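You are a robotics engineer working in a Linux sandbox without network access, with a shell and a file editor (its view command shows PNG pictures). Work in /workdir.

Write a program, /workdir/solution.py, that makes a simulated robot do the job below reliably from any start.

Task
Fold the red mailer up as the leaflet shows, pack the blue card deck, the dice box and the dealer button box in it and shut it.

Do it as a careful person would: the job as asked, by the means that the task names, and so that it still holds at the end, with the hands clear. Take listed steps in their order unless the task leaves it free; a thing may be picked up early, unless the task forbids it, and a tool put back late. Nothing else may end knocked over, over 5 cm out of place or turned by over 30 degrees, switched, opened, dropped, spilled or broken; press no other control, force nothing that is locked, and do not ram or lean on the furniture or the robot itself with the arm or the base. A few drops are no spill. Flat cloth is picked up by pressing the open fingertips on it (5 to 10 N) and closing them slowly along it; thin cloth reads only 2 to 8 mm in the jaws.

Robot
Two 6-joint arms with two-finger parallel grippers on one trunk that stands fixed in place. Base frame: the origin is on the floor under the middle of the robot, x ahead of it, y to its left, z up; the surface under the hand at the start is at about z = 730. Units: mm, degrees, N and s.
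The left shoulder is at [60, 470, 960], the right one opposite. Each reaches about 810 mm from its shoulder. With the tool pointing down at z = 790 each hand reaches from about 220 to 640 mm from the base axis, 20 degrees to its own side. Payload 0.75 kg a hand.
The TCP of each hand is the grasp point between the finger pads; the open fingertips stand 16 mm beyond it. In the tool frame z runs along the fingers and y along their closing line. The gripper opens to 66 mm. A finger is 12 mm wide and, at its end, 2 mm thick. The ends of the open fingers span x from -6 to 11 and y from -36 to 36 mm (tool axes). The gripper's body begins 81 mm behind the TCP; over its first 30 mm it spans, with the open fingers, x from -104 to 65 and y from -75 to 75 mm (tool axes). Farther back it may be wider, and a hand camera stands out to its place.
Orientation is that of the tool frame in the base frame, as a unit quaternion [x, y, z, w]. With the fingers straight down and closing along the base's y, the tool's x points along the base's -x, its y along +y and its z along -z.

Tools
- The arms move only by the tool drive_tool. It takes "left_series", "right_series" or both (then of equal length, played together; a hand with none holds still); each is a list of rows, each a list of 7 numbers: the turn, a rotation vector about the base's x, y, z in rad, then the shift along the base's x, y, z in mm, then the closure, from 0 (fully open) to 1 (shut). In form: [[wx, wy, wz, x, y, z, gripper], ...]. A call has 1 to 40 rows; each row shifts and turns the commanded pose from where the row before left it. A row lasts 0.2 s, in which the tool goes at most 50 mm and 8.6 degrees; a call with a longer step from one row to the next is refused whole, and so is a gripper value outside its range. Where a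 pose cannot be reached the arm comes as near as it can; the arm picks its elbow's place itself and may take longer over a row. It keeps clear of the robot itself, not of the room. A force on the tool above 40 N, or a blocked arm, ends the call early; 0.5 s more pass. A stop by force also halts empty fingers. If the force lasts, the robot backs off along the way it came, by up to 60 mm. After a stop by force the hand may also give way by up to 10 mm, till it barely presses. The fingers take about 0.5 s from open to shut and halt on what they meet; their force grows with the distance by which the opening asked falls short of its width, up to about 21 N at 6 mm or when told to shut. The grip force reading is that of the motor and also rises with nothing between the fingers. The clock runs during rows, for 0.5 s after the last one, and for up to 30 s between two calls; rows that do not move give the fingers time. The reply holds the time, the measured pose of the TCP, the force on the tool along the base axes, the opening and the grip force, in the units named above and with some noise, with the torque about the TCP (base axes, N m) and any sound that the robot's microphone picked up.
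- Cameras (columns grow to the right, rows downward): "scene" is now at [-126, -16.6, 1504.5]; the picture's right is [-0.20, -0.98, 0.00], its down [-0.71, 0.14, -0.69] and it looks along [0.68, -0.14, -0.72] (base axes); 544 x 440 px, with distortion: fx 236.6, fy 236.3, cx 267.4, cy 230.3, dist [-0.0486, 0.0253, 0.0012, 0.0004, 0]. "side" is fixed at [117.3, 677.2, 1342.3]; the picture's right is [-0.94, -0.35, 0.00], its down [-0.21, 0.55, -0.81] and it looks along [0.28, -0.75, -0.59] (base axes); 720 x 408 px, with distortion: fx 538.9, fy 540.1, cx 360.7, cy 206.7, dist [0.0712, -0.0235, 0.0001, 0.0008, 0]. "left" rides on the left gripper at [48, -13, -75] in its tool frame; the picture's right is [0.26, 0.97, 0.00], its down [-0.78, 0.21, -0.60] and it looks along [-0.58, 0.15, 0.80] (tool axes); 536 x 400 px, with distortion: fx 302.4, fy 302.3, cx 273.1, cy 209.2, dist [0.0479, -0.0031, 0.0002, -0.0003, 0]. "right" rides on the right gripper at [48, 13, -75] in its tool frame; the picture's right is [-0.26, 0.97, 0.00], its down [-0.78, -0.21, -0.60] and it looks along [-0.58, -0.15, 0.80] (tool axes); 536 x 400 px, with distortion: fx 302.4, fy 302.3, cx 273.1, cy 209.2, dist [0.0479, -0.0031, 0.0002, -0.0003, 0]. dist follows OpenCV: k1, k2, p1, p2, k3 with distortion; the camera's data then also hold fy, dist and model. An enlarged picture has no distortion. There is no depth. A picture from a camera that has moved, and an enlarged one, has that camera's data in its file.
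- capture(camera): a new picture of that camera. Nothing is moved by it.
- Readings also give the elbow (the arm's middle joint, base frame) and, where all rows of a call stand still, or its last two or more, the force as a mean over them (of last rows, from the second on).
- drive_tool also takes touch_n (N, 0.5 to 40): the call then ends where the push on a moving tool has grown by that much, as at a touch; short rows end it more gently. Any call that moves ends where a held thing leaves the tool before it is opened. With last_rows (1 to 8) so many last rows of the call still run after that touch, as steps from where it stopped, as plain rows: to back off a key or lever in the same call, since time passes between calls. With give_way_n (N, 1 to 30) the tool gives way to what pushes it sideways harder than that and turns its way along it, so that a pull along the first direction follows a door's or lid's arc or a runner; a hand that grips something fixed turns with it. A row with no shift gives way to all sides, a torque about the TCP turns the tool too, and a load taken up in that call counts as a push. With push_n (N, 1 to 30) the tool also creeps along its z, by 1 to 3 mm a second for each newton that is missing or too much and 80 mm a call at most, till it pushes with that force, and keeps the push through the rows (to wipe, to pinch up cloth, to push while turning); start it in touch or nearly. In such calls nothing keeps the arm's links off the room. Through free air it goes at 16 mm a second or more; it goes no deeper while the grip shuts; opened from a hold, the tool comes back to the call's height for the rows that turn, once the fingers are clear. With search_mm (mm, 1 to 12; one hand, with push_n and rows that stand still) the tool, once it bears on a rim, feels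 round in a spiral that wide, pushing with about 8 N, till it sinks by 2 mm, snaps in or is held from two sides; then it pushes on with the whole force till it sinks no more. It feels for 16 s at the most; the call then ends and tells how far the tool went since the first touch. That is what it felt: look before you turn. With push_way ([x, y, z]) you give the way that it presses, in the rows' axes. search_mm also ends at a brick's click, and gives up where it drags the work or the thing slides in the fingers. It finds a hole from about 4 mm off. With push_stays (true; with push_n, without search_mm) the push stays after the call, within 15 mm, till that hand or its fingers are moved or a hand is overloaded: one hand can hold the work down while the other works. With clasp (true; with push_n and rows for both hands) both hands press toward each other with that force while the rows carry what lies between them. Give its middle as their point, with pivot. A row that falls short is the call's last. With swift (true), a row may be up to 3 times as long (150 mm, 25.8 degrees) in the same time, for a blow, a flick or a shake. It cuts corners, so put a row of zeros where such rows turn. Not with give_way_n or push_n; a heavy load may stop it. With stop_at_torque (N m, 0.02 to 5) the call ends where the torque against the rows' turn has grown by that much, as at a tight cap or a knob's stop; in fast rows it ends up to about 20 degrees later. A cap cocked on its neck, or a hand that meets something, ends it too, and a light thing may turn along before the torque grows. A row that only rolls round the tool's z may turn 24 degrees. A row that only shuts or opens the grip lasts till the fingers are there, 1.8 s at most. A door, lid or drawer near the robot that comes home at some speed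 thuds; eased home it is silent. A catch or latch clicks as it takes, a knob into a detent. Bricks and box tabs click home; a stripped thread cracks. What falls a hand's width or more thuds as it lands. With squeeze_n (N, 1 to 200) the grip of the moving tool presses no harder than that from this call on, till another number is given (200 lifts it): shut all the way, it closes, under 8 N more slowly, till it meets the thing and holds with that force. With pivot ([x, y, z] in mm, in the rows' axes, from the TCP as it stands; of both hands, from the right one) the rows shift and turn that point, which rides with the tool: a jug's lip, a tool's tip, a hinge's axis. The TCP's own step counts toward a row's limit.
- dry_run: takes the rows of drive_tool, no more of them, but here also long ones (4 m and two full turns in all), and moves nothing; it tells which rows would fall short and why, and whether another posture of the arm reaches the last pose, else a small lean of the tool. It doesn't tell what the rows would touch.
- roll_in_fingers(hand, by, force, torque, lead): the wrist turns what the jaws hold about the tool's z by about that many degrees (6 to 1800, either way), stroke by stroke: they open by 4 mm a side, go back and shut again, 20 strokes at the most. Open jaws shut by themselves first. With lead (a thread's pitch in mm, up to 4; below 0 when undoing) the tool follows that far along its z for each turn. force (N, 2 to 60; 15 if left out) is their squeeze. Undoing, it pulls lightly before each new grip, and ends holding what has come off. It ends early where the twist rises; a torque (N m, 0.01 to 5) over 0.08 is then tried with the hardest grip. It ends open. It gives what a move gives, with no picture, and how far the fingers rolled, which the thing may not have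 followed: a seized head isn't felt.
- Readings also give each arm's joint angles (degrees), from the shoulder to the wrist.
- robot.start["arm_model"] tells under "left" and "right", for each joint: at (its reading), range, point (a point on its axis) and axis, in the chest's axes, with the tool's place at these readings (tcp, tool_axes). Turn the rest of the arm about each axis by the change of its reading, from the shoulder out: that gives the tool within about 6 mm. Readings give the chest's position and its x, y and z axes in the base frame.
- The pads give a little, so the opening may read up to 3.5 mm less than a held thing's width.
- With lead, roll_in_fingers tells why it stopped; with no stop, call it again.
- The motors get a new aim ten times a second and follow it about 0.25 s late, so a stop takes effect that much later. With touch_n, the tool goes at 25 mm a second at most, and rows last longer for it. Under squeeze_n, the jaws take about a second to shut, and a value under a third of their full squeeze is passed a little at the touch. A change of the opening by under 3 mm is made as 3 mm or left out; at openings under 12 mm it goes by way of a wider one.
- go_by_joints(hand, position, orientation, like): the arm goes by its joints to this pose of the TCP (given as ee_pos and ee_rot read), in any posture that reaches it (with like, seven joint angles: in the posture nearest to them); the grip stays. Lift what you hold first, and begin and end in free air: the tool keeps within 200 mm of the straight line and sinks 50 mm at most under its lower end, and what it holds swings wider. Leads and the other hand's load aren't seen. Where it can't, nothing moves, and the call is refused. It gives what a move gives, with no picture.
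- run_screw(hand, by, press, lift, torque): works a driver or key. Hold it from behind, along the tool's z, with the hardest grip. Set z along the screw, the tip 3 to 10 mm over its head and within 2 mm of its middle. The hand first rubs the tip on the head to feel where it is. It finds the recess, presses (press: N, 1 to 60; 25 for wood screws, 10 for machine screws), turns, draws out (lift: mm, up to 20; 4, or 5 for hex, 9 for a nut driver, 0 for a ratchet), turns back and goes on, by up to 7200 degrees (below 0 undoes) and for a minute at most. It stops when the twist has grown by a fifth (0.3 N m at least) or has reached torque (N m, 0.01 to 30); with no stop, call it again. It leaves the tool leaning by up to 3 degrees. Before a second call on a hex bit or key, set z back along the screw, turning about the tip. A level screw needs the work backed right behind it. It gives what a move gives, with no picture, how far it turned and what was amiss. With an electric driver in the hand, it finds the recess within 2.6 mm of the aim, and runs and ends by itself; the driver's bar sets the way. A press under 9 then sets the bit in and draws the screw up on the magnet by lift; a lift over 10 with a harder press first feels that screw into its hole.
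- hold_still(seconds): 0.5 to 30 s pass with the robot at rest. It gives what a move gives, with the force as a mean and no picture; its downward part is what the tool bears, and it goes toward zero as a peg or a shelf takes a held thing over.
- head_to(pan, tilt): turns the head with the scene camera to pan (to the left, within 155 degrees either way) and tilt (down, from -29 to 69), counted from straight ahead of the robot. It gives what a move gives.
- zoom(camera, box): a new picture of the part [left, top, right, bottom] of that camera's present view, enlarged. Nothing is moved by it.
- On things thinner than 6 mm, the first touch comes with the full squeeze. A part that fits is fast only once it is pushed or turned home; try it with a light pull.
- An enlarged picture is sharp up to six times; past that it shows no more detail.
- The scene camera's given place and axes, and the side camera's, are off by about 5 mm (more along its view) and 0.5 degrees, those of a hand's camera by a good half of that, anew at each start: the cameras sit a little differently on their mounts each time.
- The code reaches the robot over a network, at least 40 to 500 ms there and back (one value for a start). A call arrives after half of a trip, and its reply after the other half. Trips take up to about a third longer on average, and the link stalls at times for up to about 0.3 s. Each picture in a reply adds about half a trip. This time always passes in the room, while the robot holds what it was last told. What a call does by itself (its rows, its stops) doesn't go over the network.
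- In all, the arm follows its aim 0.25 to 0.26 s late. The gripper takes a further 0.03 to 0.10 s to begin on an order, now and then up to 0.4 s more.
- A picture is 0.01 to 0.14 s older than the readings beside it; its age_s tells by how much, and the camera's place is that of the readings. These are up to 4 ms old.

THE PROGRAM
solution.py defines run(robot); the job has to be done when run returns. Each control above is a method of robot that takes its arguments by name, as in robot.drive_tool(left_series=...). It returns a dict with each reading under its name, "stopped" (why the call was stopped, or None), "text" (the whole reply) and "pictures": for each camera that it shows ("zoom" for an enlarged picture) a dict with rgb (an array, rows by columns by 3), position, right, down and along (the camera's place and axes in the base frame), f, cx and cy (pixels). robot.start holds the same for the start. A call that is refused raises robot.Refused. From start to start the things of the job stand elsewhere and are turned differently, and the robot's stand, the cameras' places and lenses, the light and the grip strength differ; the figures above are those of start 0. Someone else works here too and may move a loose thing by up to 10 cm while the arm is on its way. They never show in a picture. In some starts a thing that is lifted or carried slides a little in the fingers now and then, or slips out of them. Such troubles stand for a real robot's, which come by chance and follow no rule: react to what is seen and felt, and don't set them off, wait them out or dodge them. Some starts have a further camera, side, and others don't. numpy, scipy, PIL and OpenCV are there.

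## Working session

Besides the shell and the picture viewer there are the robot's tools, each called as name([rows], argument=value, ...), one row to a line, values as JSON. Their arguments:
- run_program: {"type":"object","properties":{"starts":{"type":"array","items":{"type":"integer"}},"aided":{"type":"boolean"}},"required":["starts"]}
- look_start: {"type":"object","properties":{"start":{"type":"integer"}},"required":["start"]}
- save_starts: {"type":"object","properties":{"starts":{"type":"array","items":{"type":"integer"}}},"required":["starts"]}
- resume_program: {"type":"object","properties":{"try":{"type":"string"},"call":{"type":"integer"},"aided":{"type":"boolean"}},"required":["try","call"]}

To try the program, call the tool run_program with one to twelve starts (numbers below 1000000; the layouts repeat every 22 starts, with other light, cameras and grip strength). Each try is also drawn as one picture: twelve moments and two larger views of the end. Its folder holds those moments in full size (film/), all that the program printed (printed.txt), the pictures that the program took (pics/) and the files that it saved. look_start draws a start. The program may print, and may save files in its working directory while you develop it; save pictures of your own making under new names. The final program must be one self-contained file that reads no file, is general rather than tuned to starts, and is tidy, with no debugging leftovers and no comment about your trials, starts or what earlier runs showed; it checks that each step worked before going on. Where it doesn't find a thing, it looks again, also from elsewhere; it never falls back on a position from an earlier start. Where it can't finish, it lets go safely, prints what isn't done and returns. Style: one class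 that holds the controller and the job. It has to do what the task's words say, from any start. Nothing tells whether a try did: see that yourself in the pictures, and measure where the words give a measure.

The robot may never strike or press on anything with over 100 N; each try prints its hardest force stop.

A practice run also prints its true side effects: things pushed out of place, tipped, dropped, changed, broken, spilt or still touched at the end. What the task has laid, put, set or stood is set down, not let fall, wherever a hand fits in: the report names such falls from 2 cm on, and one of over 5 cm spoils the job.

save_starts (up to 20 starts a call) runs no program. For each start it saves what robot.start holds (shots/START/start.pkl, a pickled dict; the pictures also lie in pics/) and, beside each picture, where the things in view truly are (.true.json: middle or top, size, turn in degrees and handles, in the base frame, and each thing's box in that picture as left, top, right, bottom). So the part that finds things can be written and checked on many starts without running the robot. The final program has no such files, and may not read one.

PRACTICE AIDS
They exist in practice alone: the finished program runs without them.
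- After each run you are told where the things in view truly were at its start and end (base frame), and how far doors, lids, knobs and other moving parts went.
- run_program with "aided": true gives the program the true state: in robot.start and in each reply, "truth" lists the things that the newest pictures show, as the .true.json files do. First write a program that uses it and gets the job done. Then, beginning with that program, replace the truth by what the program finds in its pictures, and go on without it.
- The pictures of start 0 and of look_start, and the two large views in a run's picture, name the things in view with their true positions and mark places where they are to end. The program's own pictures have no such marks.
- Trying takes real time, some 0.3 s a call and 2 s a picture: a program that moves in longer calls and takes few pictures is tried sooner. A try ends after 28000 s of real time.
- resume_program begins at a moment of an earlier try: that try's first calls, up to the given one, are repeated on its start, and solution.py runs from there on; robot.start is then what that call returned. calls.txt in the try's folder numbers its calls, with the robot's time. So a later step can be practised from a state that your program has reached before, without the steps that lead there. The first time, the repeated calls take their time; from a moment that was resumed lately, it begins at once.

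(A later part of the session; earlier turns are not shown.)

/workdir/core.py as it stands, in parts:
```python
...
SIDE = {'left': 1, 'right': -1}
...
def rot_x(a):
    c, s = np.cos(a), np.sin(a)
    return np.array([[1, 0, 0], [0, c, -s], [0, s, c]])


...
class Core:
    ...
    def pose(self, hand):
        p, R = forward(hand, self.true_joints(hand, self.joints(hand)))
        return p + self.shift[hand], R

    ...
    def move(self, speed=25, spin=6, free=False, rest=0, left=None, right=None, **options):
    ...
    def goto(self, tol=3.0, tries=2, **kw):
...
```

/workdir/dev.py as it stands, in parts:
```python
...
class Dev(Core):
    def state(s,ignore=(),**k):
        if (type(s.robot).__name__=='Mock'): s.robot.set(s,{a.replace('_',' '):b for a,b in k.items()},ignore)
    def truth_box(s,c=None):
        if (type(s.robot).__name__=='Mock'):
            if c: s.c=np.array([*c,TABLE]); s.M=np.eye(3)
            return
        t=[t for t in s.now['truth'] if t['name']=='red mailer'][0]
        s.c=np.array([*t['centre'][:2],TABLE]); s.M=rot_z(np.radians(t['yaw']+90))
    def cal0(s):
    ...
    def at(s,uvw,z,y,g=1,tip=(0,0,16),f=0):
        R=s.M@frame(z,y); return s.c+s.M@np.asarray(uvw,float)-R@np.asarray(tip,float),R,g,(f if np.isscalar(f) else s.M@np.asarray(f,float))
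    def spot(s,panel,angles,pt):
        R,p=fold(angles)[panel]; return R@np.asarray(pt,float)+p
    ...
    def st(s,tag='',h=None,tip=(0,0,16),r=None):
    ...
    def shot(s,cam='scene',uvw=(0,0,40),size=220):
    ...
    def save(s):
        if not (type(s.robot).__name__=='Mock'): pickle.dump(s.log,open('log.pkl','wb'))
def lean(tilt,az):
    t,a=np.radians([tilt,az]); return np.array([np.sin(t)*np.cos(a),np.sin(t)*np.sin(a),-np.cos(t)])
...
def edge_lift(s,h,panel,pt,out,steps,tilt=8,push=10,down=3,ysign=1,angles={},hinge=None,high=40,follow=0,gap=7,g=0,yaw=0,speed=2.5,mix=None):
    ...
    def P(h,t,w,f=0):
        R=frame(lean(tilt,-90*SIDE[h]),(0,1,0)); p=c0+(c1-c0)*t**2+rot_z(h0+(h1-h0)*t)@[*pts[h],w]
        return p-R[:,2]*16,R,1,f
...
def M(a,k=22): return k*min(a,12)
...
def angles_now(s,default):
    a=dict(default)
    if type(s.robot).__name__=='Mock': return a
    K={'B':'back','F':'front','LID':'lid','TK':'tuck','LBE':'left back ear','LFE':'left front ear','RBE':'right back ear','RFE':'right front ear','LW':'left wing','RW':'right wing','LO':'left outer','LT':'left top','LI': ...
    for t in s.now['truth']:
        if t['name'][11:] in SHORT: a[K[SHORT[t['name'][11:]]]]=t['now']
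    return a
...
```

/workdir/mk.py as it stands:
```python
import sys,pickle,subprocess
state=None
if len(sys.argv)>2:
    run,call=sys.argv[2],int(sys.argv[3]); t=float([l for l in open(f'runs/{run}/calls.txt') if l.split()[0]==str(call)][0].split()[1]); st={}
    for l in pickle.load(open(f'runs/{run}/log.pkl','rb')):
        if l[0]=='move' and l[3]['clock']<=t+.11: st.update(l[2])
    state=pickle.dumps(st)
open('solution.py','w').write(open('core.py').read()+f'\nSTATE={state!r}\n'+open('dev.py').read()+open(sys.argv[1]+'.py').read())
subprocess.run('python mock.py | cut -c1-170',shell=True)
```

resume_program(try="041_start0", call=198, aided=true)

```text
start 0: the program ran to its end; ended at 497 s after 12 calls; force stops 0; side effects: mo box lid is still touched; picture: runs/042_start0/film.png
truly, at the start (base frame, mm): red mailer middle [312.0, -46.0, 731.0], turned -83.0 degrees; blue card deck middle [551.0, 270.0, 739.0], turned -101.0 degrees; red mailer inside top [316.0, -45.0, 733.0], turned -83.0 degrees; dice box middle [527.0, -207.0, 739.0], turned 27.0 degrees; dealer button box middle [532.0, -305.0, 738.0], turned 78.0 degrees; red mailer left back ear middle [388.0, 86.0, 731.0], turned to 0.0 degrees (shut 90.0, open 0.0); red mailer left outer wall middle [295.0, 86.0, 731.0], turned to -0.0 degrees (shut 90.0, open 0.0); red mailer left wall top middle [291.0, 123.0, 731.0], turned to 0.0 degrees (shut 90.0, open 0.0); red mailer left inner wall middle [286.0, 159.0, 731.0], turned to 0.0 degrees (shut 90.0, open 0.0); red mailer back wall middle [404.0, -34.0, 731.0], turned to -0.0 degrees (shut 90.0, open 0.0); red mailer left front ear middle [206.0, 63.0, 731.0], turned to -0.0 degrees (shut 90.0, open 0.0);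 red mailer left lid wing middle [481.0, 89.0, 731.0], turned to 0.0 degrees (shut 90.0, open 0.0); red mailer right inner wall middle [338.0, -251.0, 731.0], turned to 0.0 degrees (shut 90.0, open 0.0); red mailer right wall top middle [333.0, -214.0, 731.0], turned to 0.0 degrees (shut 90.0, open 0.0); red mailer right back ear middle [418.0, -154.0, 731.0], turned to 0.0 degrees (shut 90.0, open 0.0); red mailer right outer wall middle [329.0, -177.0, 731.0], turned to -0.0 degrees (shut 90.0, open 0.0)
truly, at the end (base frame, mm): red mailer middle [361.0, 6.0, 731.0], turned -89.0 degrees; blue card deck middle [553.0, 286.0, 739.0], turned -120.0 degrees; red mailer inside top [365.0, 6.0, 733.0], turned -89.0 degrees; dice box middle [582.0, -193.0, 739.0], turned 9.0 degrees; dealer button box middle [532.0, -305.0, 738.0], turned 78.0 degrees; red mailer right front ear middle [329.0, -89.0, 765.0], turned to 89.5 degrees (shut 90.0, open 0.0); red mailer right outer wall middle [363.0, -92.0, 766.0], turned to 89.7 degrees (shut 90.0, open 0.0); red mailer right inner wall middle [363.0, -85.0, 767.0], turned to 98.8 degrees (shut 90.0, open 0.0); red mailer left lid wing middle [423.0, 120.0, 857.0], turned to 0.1 degrees (shut 90.0, open 0.0); red mailer right wall top middle [363.0, -89.0, 800.0], turned to 80.6 degrees (shut 90.0, open 0.0); red mailer lid middle [425.0, 8.0, 857.0], turned to -7.4 degrees (shut 90.0, open 0.0); red mailer left back ear middle [392.0, 106.0, 764.0], turned to 81.5 degrees (shut 90.0, open 0.0); red mailer front wall middle [301.0, 5.0, 765.0], turned to 88.0 degrees (shut 90.0, open 0.0); red mailer back wall middle [419.0, 7.0, 766.0], turned to 91.1 degrees (shut 90.0, open 0.0); red mailer tuck flap middle [432.0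, 8.0, 944.0], turned to 5.4 degrees (shut 90.0, open 0.0); red mailer right lid wing middle [428.0, -105.0, 857.0], turned to -1.2 degrees (shut 90.0, open 0.0)
truly, parts that move: red mailer left back ear turns from 90 (shut) to 0 (open) degrees: 0 at the start, 0 to 81.6 on the way, 81.5 at the end; red mailer left outer wall turns from 90 (shut) to 0 (open) degrees: -0 at the start, -0 to -0 on the way, -0 at the end; red mailer left wall top turns from 90 (shut) to 0 (open) degrees: 0 at the start, 0 to 0 on the way, 0 at the end; red mailer left inner wall turns from 90 (shut) to 0 (open) degrees: 0 at the start, 0 to 0 on the way, 0 at the end; red mailer back wall turns from 90 (shut) to 0 (open) degrees: -0 at the start, -0 to 91.1 on the way, 91.1 at the end; red mailer left front ear turns from 90 (shut) to 0 (open) degrees: -0 at the start, -0 to 84.2 on the way, 84.2 at the end; red mailer left lid wing turns from 90 (shut) to 0 (open) degrees: 0 at the start, 0 to 0.1 on the way, 0.1 at the end; red mailer right inner wall turns from 90 (shut) to 0 (open) degrees: 0 at the start, 0 to 110.5 on the way, 98.8 at the end
low [ 89.9  69.4 109.1] tab v 90.06 z 2.95 tip z 34.8 22.6 0.0 -6.6
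sq16 [ 90.3  69.5 110.5] tab v 91.86 z 2.87 tip z 34.4 8.7 14.9 1.0
  !! ['heard: click, click']
sq12 [90.3 80.4 99.9] tab v 91.89 z 1.61 tip z 24.9 9.0 10.8 13.4
sq9 [90.3 80.4 99.9] tab v 91.89 z 1.61 tip z 22.8 9.0 8.2 9.9
sq7 [90.  80.5 99.9] tab v 92.01 z 1.63 tip z 20.4 9.3 6.5 8.4
sq5 [89.7 80.5 99.8] tab v 91.89 z 1.67 tip z 17.2 9.6 4.4 7.5
sq4 [90.  80.5 99.8] tab v 91.89 z 1.63 tip z 15.5 9.3 4.0 6.1
sq3 [90.  80.5 99.8] tab v 91.89 z 1.63 tip z 15.0 9.6 4.0 6.7
sq2 [90.  80.5 99.8] tab v 91.89 z 1.63 tip z 11.5 9.6 2.7 4.5
sq1 [89.7 80.5 99.8] tab v 91.89 z 1.67 tip z 8.6 9.6 2.0 5.3
opened [89.7 80.6 98.8] tab v 90.80 z 1.66 tip z 7.9 29.8 0.1 -3.3
```

```bash
cd /workdir; tail -1 runs/042_start0/calls.txt; cat e23.py; cat e22.py
```

```text
210 496.4 s drive_tool
def run(robot):
    s=Dev(robot); s.cal0(); s.truth_box((358,2)); MOCK=type(robot).__name__=='Mock'
    ang=angles_now(s,{'front':88,'back':61,'lid':-15,'tuck':8,'left front ear':85,'right front ear':88,'left back ear':82,'right back ear':84})
    h,H='right','left'; sg=-1
    if MOCK: s.move(left=[s.at((0,34,3),lean(24,-90),(-1,0,0))],right=[s.at((0,-215,130),lean(5,90),(0,1,0))]); s.st('pre')
    s.state(ignore=('right back ear','right front ear'),**ang)
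    edge_lift(s,h,'right inner',(0,-240),(0,-1),(25,48),tilt=5,push=12,down=8,follow=.55,ysign=1,mix=lambda a:{'right top':a*.35,'right inner':a*.65})
    roll(s,h)
    s.save()
def run(robot):
    s=Dev(robot); s.cal0(); s.truth_box((357,3)); MOCK=type(robot).__name__=='Mock'
    ang=angles_now(s,{'front':79,'back':62,'lid':-15,'tuck':8,'left front ear':85,'right front ear':-21,'left back ear':82,'right back ear':-10})
    h,H='right','left'; sg=-1
    if MOCK: s.move(left=[s.at((0,60,120),lean(25,-90),(-1,0,0))],right=[s.at((0,-200,170),lean(10,90),(1,0,0))]); s.st('pre')
    s.state(**ang); off=floor_hold(s,H,f=24); s.truth_box()
    for wall in('front','back'):
        s.state(ignore=(f'{h} {wall} ear',),**ang); ear(s,h,wall,ang); ang[f'{h} {wall} ear']=88; ang=angles_now(s,ang); s.truth_box()
    s.state(ignore=('front',),**ang)
    F=lambda u,w:s.at((u,-50,w),lean(8,90),(0,1,0),1)
    s.move(right=[F(-20,120),F(-105,100),F(-105,45),F(-80,45)]); s.move(right=[F(-64,45)],speed=6); s.st('front in',h)
    s.move(right=[F(-80,55),F(-80,110),s.at((0,-215,130),lean(5,90),(0,1,0),0)]); s.st('front'); ang['front']=86; s.state(**ang)
    s.move(right=[s.at((0,-225,130),lean(5,90),(0,-1,0),0)],spin=8); s.truth_box(); s.st('turned')
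    edge_lift(s,h,'right inner',(0,-240),(0,-1),(25,48),tilt=5,push=12,down=8,follow=.55,ysign=-1,mix=lambda a:{'right top':a/2,'right inner':a/2})
    s.state(ignore=('right back ear','right front ear'),**ang); roll(s,h)
    s.save()
```

```bash
cd /workdir; cat >> dev.py <<'EOF'
class Wall:
    def __init__(w,s,h,u=-11): w.s,w.h,w.sg,w.u=s,h,SIDE[h],u
    def T(W,v,w,tilt,g=0,finger=1,f=0,back=0):
        sg=W.sg; z=rot_x(-sg*np.radians(tilt))@lean(back,0); y=rot_x(-sg*np.radians(tilt))@[0,1,0]
        return W.s.at((W.u,sg*v,w),z,y,g,(0,sg*finger*33*(1-g),16),f)
    def on(W,o,k,r):
        t=np.interp(k,[0,35,70,120,150,180],[0,10,35,70,95,90]); h=W.h
        p=W.s.spot(h+' inner',{h+' outer':o,h+' top':t,h+' inner':k-t},(0,W.sg*(173+r),-2.5)); return W.sg*p[1],p[2]
    def K(W,k,r,t,back=16,ff=0):
        v,w=W.on(90,k,r); F=ff*130/(r+5)
        return W.T(v,w,t,max(0,1-(100.5-v)/np.cos(np.radians(t))/66),-1,(0,-W.sg*2*ff,-F*np.sin(np.radians(k))),back)
    def go(W,*path,tag=None,**k):
        s=W.s; ok=s.move(**{W.h:list(path)},**k); g=path[-1][2]
        if tag and type(s.robot).__name__=='Mock': s.st(tag)
        elif tag:
            a=angles_now(s,{}); p,R=s.pose(W.h); m=[t for t in s.now['truth'] if t['name']=='red mailer']
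            print(tag,[a.get(W.h+' '+k) for k in('outer','top','inner')],'tip',s.M.T@(p+R@[0,-W.sg*s.now[W.h+'_gripper_width']/2,16]-s.c),'w',s.now[W.h+'_gripper_width'],'Fz',s.now[W.h+'_wrist_force'][2],m and (m[0]['centre'],m[0]['yaw']+90))
        return 'click' in s.now['text']
    def raise_(W):
        s,h,sg,T,on=W.s,W.h,W.sg,W.T,W.on
        edge_lift(s,h,h+' inner',(0,sg*240),(0,sg),(25,48),tilt=5,push=12,down=8,follow=.55,ysign=-sg,mix=lambda a:{h+' top':a*.35,h+' inner':a*.65})
        W.go(T(262,60,10),T(257,40,50)); s.goto(**{h:[T(252,9,52)]}); W.go(T(218,7,52),speed=6,tag='under')
        W.go(*[T(*on(o,k,45),t) for o,k,t in((5,18,55),(20,25,58),(40,25,58),(60,25,58),(80,28,58),(90,35,58))],speed=14,tag='up')
        W.go(*[T(*on(o,k,45),t) for o,k,t in((70,25,58),(45,18,58))],T(225,85,60),T(255,80,62),T(225,100,62,0,-1),speed=20)
    def knee(W):
        T,on,K=W.T,W.on,W.K
        W.go(*[T(*on(o,k,r),t,0,-1) for o,k,r,t in((40,15,32,62),(55,20,29,62),(72,25,27,62),(90,30,25,60))],speed=12,tag='up2')
        W.go(K(45,27,54,0),K(60,29,47,1),K(75,32,38,3),K(90,35,28,7),K(105,39,19,12),K(118,42,11),speed=4,tag='k118')
        W.go(K(100,42,11),K(90,30,11),K(90,18,11),speed=4)
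        W.go(K(105,19,10,ff=1),K(120,21,8,ff=1),K(135,24,4,ff=1),K(150,27,0,ff=1),speed=3,tag='k150')
    def shut(W):
        s,h,T=W.s,W.h,W.T; P=lambda v,w,g,f=0:T(v,w,-2,g,-1,f,16)
        W.go(T(74,44,0,.6,-1,0,16),P(62,30,.4),P(60,10,.38),speed=6,rest=1,tag='low')
        for i in range(3):
            W.go(P(94,11,1),rest=4,tag='close',squeeze_n=200)
            if s.now[h+'_gripper_width']<11: break
            W.go(P(78,10,.62),rest=1)
        for n in(12,15,17):
            W.go(P(85,12,.7),P(85,36,.7),speed=6,rest=1,squeeze_n=200,tag='regrip')
            W.go(P(94,36,1),rest=5,squeeze_n=16,tag='sq')
            if W.go(P(94,33,1,n*1.7),P(94,22,1,n*1.7),speed=1.5,squeeze_n=n,tag='slide'): break
        W.go(P(94,24,1),P(83,24,.65),rest=1,squeeze_n=200,tag='open')
    def seat(W):
        s,h,T=W.s,W.h,W.T; P=lambda v,w,g,f=0:T(v,w,0,g,-1,f,16)
        W.go(P(83,88,.65),speed=12); s.goto(**{h:[P(92.5,88,1)]},tol=1.5)
        for f in(12,24): W.go(P(92.5,73,1),P(92.5,72,1,f),speed=4,rest=1,tag='top')
        W.go(P(92.5,75,1),P(92.5,88,1),speed=8,tag='off')
EOF
cat > e34.py <<'EOF'
def run(robot):
    s=Dev(robot); s.cal0(); s.truth_box((360,5)); MOCK=type(robot).__name__=='Mock'
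    ang={'front':88,'back':91,'lid':-9,'tuck':8,'left front ear':85,'right front ear':90,'left back ear':82,'right back ear':90,'right outer':90,'right top':85,'right inner':95}
    R=Wall(s,'right'); L=Wall(s,'left')
    def Lid(v,g,f=0): return s.on('lid',{'back':91,'lid':-8},(182,v,0),(0,-1,0),(0,0,-1),g,f=f)
    if MOCK: s.move(left=[Lid(72,1)],right=[R.T(83,24,0,.65,-1,0,16)]); s.st('pre')
    s.state(ignore=('right back ear','right front ear','right outer','right top','right inner'),**ang)
    R.seat(); P=lambda v,w,g,f=0:R.T(v,w,0,g,-1,f,16)
    R.go(P(80,88,.55),P(80,22,.55),speed=12); R.go(P(95,22,1),rest=3); R.go(P(95,21,1,14),tag='holding')
    s.move(left=[Lid(72,1),Lid(72,.3)],rest=2); s.move(left=[Lid(190,.3),s.at((10,250,130),lean(20,-90),(0,1,0),0)]); s.st('let go'); s.truth_box()
    L.raise_(); L.knee(); L.shut(); L.seat()
    s.shot('scene',uvw=(0,0,40),size=190)
    s.save()
EOF
python mk.py e34 042_start0 210 | sed -E 's/l\[[^]]*\] r\[[^]]*\]//'
```

```text
pre         
top         
top         
off         
holding     r:fP-front=7 r:fM-front=7
let go      l:fP-lid=-1 l:fP-left wing=-1 l:fM-lid=-1 l:fM-left wing=-1
in          
lift25      
lift48      l:d405-left wing=-1
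rel         l:d405-left wing=-1
under       
up          
up2         l:rail-table=24
k118        l:fP-left front ear=-1 l:d405-left wing=4 l:q5=21 l:fP-left back ear=7
k150        l:fP-left front ear=-1 hands=35
low         hands=22 l:fP-left front ear=-1 l:fP-left back ear=5 l:fM-front=5 l:d405-lid=6 l:d405-left wing=6 l:fP-front=7
close       hands=35 l:d405-lid=6 l:d405-left wing=6 l:fP-front=5 l:fP-left front ear=-1 l:fP-left back ear=4 l:fM-front=5 l:fM
regrip      hands=36 l:d405-lid=6 l:d405-left wing=6 l:fP-left front ear=2 l:fP-left back ear=5 l:fM-front=6
sq          hands=36 l:fP-left front ear=-1 l:fP-left back ear=7 l:fM-left front ear=2
slide       hands=35 l:fP-left front ear=-1 l:fP-left back ear=5 l:fM-left front ear=2 l:fM-front=7
regrip      hands=35 l:d405-lid=6 l:fP-left front ear=2 l:fP-left back ear=5 l:fM-front=6 l:d405-left wing=6
sq          hands=36 l:fP-left front ear=-1 l:fP-left back ear=7 l:fM-left front ear=2
slide       hands=35 l:fP-left front ear=-1 l:fP-left back ear=5 l:fM-left front ear=2 l:fM-front=7
regrip      hands=35 l:d405-lid=6 l:fP-left front ear=2 l:fP-left back ear=5 l:fM-front=6 l:d405-left wing=6
sq          hands=36 l:fP-left front ear=-1 l:fP-left back ear=7 l:fM-left front ear=2
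slide       hands=35 l:fP-left front ear=-1 l:fP-left back ear=5 l:fM-left front ear=2 l:fM-front=7
open        hands=35 l:fP-left front ear=-1 l:fP-left back ear=5 l:fM-front=7 l:fM-left front ear=2
top         hands=37 l:fP-left front ear=4 l:fP-left back ear=7
top         
off         
```

```bash
cd /workdir; python - <<'EOF'
t=open('dev.py').read()
t=t.replace("follow=.55,ysign=-sg,mix=lambda a:{h+' top':a*.35,h+' inner':a*.65})\n        W.go(T(262,60,10),T(257,40,50))","follow=.55,ysign=sg,mix=lambda a:{h+' top':a*.35,h+' inner':a*.65})\n        W.go(s.at((0,sg*250,70),lean(0,0),(0,-1,0),0),s.at((0,sg*265,70),lean(0,0),(0,1,0),0),spin=8,tag='turned'); W.go(T(257,40,50))")
open('dev.py','w').write(t)
t=open('e34.py').read()
t=t.replace("s.at((10,250,130),lean(20,-90),(0,1,0),0)]); s.st('let go')","s.at((0,260,130),lean(10,-90),(0,1,0),0)]); s.st('let go'); s.state(ignore=[f'{a} {b}' for a in SIDE for b in('back ear','front ear','outer','top','inner')],**ang)")
open('e34.py','w').write(t)
EOF
python mk.py e34 042_start0 210 | sed -n '6,15p'
```

```text
let go     l[29,8,118,11,50,22] r[59,37,97,-22,40,75] l:fP-lid=-1 l:fP-left wing=-1 l:fM-lid=-1 l:fM-left wing=-1
in         l[39,30,113,7,34,-147] r[59,37,97,-22,40,75] 
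lift25     l[45,32,103,-8,51,-130] r[59,37,97,-22,40,75] 
lift48     l[50,38,91,-15,69,-123] r[59,37,97,-22,40,75] l:cam-left wing=5
rel        l[48,34,97,-16,66,-124] r[59,37,97,-22,40,75] l:cam-left wing=5
turned     l[34,18,117,0,45,34] r[59,37,97,-22,40,75] 
under      l[19,32,129,94,48,-67] r[59,37,97,-22,40,75] 
up         l[38,23,116,94,42,-40] r[59,37,97,-22,40,75] 
up2        l[31,32,123,105,50,-62] r[59,37,97,-22,40,75] l:rail-table=24
k118       l[57,30,104,-15,29,70] r[59,37,97,-22,40,75] l:d405-left wing=4 l:q5=21
```

resume_program(try="042_start0", call=210, aided=true)

```text
start 0: the program ran to its end; ended at 627 s after 52 calls; force stops 0; side effects: mo box right side is still touched; mo box right inner is still touched; picture: runs/043_start0/film.png
truly, at the start (base frame, mm): red mailer middle [312.0, -46.0, 731.0], turned -83.0 degrees; blue card deck middle [551.0, 270.0, 739.0], turned -101.0 degrees; red mailer inside top [316.0, -45.0, 733.0], turned -83.0 degrees; dice box middle [527.0, -207.0, 739.0], turned 27.0 degrees; dealer button box middle [532.0, -305.0, 738.0], turned 78.0 degrees; red mailer left back ear middle [388.0, 86.0, 731.0], turned to 0.0 degrees (shut 90.0, open 0.0); red mailer left outer wall middle [295.0, 86.0, 731.0], turned to -0.0 degrees (shut 90.0, open 0.0); red mailer left wall top middle [291.0, 123.0, 731.0], turned to 0.0 degrees (shut 90.0, open 0.0); red mailer left inner wall middle [286.0, 159.0, 731.0], turned to 0.0 degrees (shut 90.0, open 0.0); red mailer back wall middle [404.0, -34.0, 731.0], turned to -0.0 degrees (shut 90.0, open 0.0); red mailer left front ear middle [206.0, 63.0, 731.0], turned to -0.0 degrees (shut 90.0, open 0.0); red mailer left lid wing middle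 [481.0, 89.0, 731.0], turned to 0.0 degrees (shut 90.0, open 0.0); red mailer right inner wall middle [338.0, -251.0, 731.0], turned to 0.0 degrees (shut 90.0, open 0.0); red mailer right wall top middle [333.0, -214.0, 731.0], turned to 0.0 degrees (shut 90.0, open 0.0); red mailer right back ear middle [418.0, -154.0, 731.0], turned to 0.0 degrees (shut 90.0, open 0.0); red mailer right outer wall middle [329.0, -177.0, 731.0], turned to -0.0 degrees (shut 90.0, open 0.0)
truly, at the end (base frame, mm): red mailer middle [363.0, 2.0, 732.0], turned -89.0 degrees; blue card deck middle [553.0, 286.0, 739.0], turned -120.0 degrees; red mailer inside top [367.0, 2.0, 733.0], turned -89.0 degrees; dice box middle [582.0, -193.0, 739.0], turned 9.0 degrees; red mailer right outer wall middle [364.0, -96.0, 766.0], turned to 89.8 degrees (shut 90.0, open 0.0); red mailer right inner wall middle [364.0, -90.0, 767.0], turned to 96.6 degrees (shut 90.0, open 0.0); red mailer right front ear middle [331.0, -93.0, 765.0], turned to 89.6 degrees (shut 90.0, open 0.0); red mailer right wall top middle [364.0, -93.0, 800.0], turned to 83.8 degrees (shut 90.0, open 0.0); red mailer left wall top middle [362.0, 97.0, 799.0], turned to 93.9 degrees (shut 90.0, open 0.0); red mailer left front ear middle [329.0, 97.0, 765.0], turned to 89.5 degrees (shut 90.0, open 0.0); red mailer left inner wall middle [362.0, 94.0, 766.0], turned to 85.5 degrees (shut 90.0, open 0.0); red mailer left outer wall middle [362.0, 101.0, 766.0], turned to 89.6 degrees (shut 90.0, open 0.0); red mailer left back ear middle [395.0, 98.0, 765.0], turned to 89.5 degrees (shut 90.0, open 0.0); red mailer left lid wing middle [436.0, 115.0, 855.0], turned to 0.1 degrees (shut 90.0, open 0.0); red mailer front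 wall middle [304.0, 2.0, 765.0], turned to 89.2 degrees (shut 90.0, open 0.0); red mailer back wall middle [423.0, 3.0, 766.0], turned to 89.2 degrees (shut 90.0, open 0.0)
truly, parts that move: red mailer left back ear turns from 90 (shut) to 0 (open) degrees: 0 at the start, 0 to 90 on the way, 89.5 at the end; red mailer left outer wall turns from 90 (shut) to 0 (open) degrees: -0 at the start, -0 to 90.4 on the way, 89.6 at the end; red mailer left wall top turns from 90 (shut) to 0 (open) degrees: 0 at the start, 0 to 99.8 on the way, 93.9 at the end; red mailer left inner wall turns from 90 (shut) to 0 (open) degrees: 0 at the start, -0.1 to 107.6 on the way, 85.5 at the end; red mailer back wall turns from 90 (shut) to 0 (open) degrees: -0 at the start, -0 to 91.1 on the way, 89.2 at the end; red mailer left front ear turns from 90 (shut) to 0 (open) degrees: -0 at the start, -0 to 90 on the way, 89.5 at the end; red mailer left lid wing turns from 90 (shut) to 0 (open) degrees: 0 at the start, 0 to 0.1 on the way, 0.1 at the end; red mailer right inner wall turns from 90 (shut) to 0 (open) degrees: 0 at the start, 0 to 110.5 on the way, 96.6 at the end
 w 8.4 Fz 15.7 ([360.0, 6.0, 732.0], 1.0)
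let go     t=526 box [360.0, 6.0, 731.0] 1 tilt 0  B=90.7 F=88.1 LI=-0.1 LID=-13.0 LW=0.1 RFE=89.6 RI=96.9 RO=90.0 RT=83.5 RW=-1.2 
in         t=544 box [360.0, 5.0, 731.0] 1 tilt 0 l:[ -2.8 239.2  -2. ] F[-6.3 13.1  2.9] w66  B=90.7 F=88.2 LBE=81.5 LFE=84.1 LI=-0.1 RFE=89.8 RI=96.9 RO=90.2 RT=83.5 
lift25     t=547 box [361.0, 4.0, 731.0] 1 tilt 0 l:[ -0.4 232.9  27.7] F[-5.9 15.   4.5] w66  B=90.7 F=88.2 LBE=81.5 LFE=84.1 LI=12.6 LT=12.5 RFE=89.8 RI=96.9 RO=90.3 RT=83.5 
lift48     t=550 box [361.0, 4.0, 731.0] 1 tilt 0 l:[ -0.2 219.6  47.4] F[-4.5 13.8  6.6] w66  B=90.7 F=88.2 LBE=81.5 LFE=84.1 LI=29.4 LT=15.7 RFE=89.8 RI=96.8 RO=90.3 RT=83.5 
rel        t=553 box [361.0, 4.0, 732.0] 1 tilt 0 l:[ -0.9 248.3  56.4] F[ 6.1 -8.3 -5.1] w66  B=90.7 F=88.2 LBE=81.5 LFE=84.1 LI=9.0 LT=0.8 RFE=89.8 RI=96.8 RO=90.3 RT=83.5 
turned [-0.0, 0.8, 9.0] tip [ -0.3 234.6  70.8] w 66.0 Fz -3.6 ([361.0, 4.0, 731.0], 1.0)
under [0.3, 4.0, 12.5] tip [ -9.  178.3  58.2] w 66.0 Fz 4.2 ([360.0, 4.0, 731.0], 1.0)
up [90.4, 12.0, 21.4] tip [-11.3  37.2 169.3] w 66.0 Fz 2.3 ([361.0, 4.0, 732.0], 1.0)
up2 [90.4, 8.8, 17.0] tip [-9.7 86.5 99.5] w 66.0 Fz 5.4 ([361.0, 4.0, 731.0], 1.0)
k118 [90.3, 86.1, 24.9] tip [-9.4 52.8 57.4] w 47.7 Fz 4.5 ([361.0, 4.0, 731.0], 1.0)
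  !! ['stopped in row 12 (left hand): the held thing left the tool; the commanded pose is now the measured one']
k150 [90.3, 99.8, 39.4] tip [-10.9  73.4  51.4] w 24.8 Fz 0.4 ([362.0, 3.0, 732.0], 1.0)
low [90.4, 99.7, 44.3] tip [-2.5 54.7 26.2] w 40.9 Fz 6.8 ([364.0, 0.0, 732.0], 0.0)
close [89.1, 88.9, 76.2] tip [-2.1 75.8 27.4] w 20.1 Fz -1.7 ([364.0, 0.0, 731.0], 1.0)
close [89.2, 80.4, 88.3] tip [-6.3 79.  23.8] w 18.0 Fz -3.3 ([363.0, 1.0, 731.0], 1.0)
close [90.1, 70.4, 103.8] tip [-5.3 82.5 23.3] w 13.3 Fz -1.6 ([364.0, 1.0, 731.0], 0.0)
regrip [89.5, 71.5, 102.8] tip [-7.6 81.8 46. ] w 20.1 Fz -6.1 ([364.0, 1.0, 732.0], 1.0)
sq [90.3, 68.7, 107.6] tip [-7.  85.4 47.7] w 9.9 Fz 1.1 ([364.0, 1.0, 732.0], 0.0)
  !! ['heard: click, click']
slide [90.0, 81.1, 99.2] tip [-6.3 86.3 28.3] w 9.3 Fz 12.1 ([365.0, 0.0, 731.0], 0.0)
open [89.6, 81.1, 98.2] tip [-6.8 79.  35. ] w 23.6 Fz -4.8 ([364.0, 2.0, 732.0], 1.0)
top [89.8, 83.8, 95.6] tip [-10.8  89.8  72. ] w 0.0 Fz 13.3 ([364.0, 2.0, 732.0], 1.0)
top [89.7, 94.8, 85.5] tip [-11.   90.   71.2] w 0.0 Fz 23.7 ([364.0, 2.0, 732.0], 1.0)
off [89.6, 93.9, 85.5] tip [-11.3  91.4  87.3] w 0.0 Fz -5.2 ([363.0, 2.0, 732.0], 1.0)
```

```bash
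cd /workdir; head -12 runs/043_start0/printed.txt | cut -c1-220
```

```text
top [89.7, 80.6, 98.8] tip [-10.4 -91.5  67.4] w 0.0 Fz 8.1 ([361.0, 4.0, 732.0], 2.0)
top [89.7, 82.4, 97.9] tip [-11.3 -91.3  64.6] w 0.0 Fz 14.5 ([360.0, 3.0, 732.0], 2.0)
off [89.6, 82.9, 96.4] tip [ -9.6 -90.2  86.1] w 0.0 Fz -5.3 ([358.0, 1.0, 732.0], 2.0)
holding [90.0, 83.4, 97.0] tip [ -8.1 -92.4  21.3] w 8.4 Fz 15.7 ([360.0, 6.0, 732.0], 1.0)
let go     t=526 box [360.0, 6.0, 731.0] 1 tilt 0  B=90.7 F=88.1 LI=-0.1 LID=-13.0 LW=0.1 RFE=89.6 RI=96.9 RO=90.0 RT=83.5 RW=-1.2 
in         t=544 box [360.0, 5.0, 731.0] 1 tilt 0 l:[ -2.8 239.2  -2. ] F[-6.3 13.1  2.9] w66  B=90.7 F=88.2 LBE=81.5 LFE=84.1 LI=-0.1 RFE=89.8 RI=96.9 RO=90.2 RT=83.5 
lift25     t=547 box [361.0, 4.0, 731.0] 1 tilt 0 l:[ -0.4 232.9  27.7] F[-5.9 15.   4.5] w66  B=90.7 F=88.2 LBE=81.5 LFE=84.1 LI=12.6 LT=12.5 RFE=89.8 RI=96.9 RO=90.3 RT=83.5 
lift48     t=550 box [361.0, 4.0, 731.0] 1 tilt 0 l:[ -0.2 219.6  47.4] F[-4.5 13.8  6.6] w66  B=90.7 F=88.2 LBE=81.5 LFE=84.1 LI=29.4 LT=15.7 RFE=89.8 RI=96.8 RO=90.3 RT=83.5 
rel        t=553 box [361.0, 4.0, 732.0] 1 tilt 0 l:[ -0.9 248.3  56.4] F[ 6.1 -8.3 -5.1] w66  B=90.7 F=88.2 LBE=81.5 LFE=84.1 LI=9.0 LT=0.8 RFE=89.8 RI=96.8 RO=90.3 RT=83.5 
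turned [-0.0, 0.8, 9.0] tip [ -0.3 234.6  70.8] w 66.0 Fz -3.6 ([361.0, 4.0, 731.0], 1.0)
under [0.3, 4.0, 12.5] tip [ -9.  178.3  58.2] w 66.0 Fz 4.2 ([360.0, 4.0, 731.0], 1.0)
up [90.4, 12.0, 21.4] tip [-11.3  37.2 169.3] w 66.0 Fz 2.3 ([361.0, 4.0, 732.0], 1.0)
```

```bash
cd /workdir; ls
```

```text
ba.py
core.py
dev.py
e1.py
e10.py
e11.py
e12.py
e13.py
e14.py
e15.py
e16.py
e17.py
e18.py
e19.py
e2.py
e20.py
e21.py
e22.py
e23.py
e24.py
e25.py
e26.py
e27.py
e28.py
e29.py
e3.py
e30.py
e31.py
e32.py
e33.py
e34.py
e4.py
e5.py
e6.py
e7.py
e8.py
e9.py
kin.py
lib0.py
mk.py
mock.py
mont.py
pics
runs
shots
solution.py
start0
vis0.py
```

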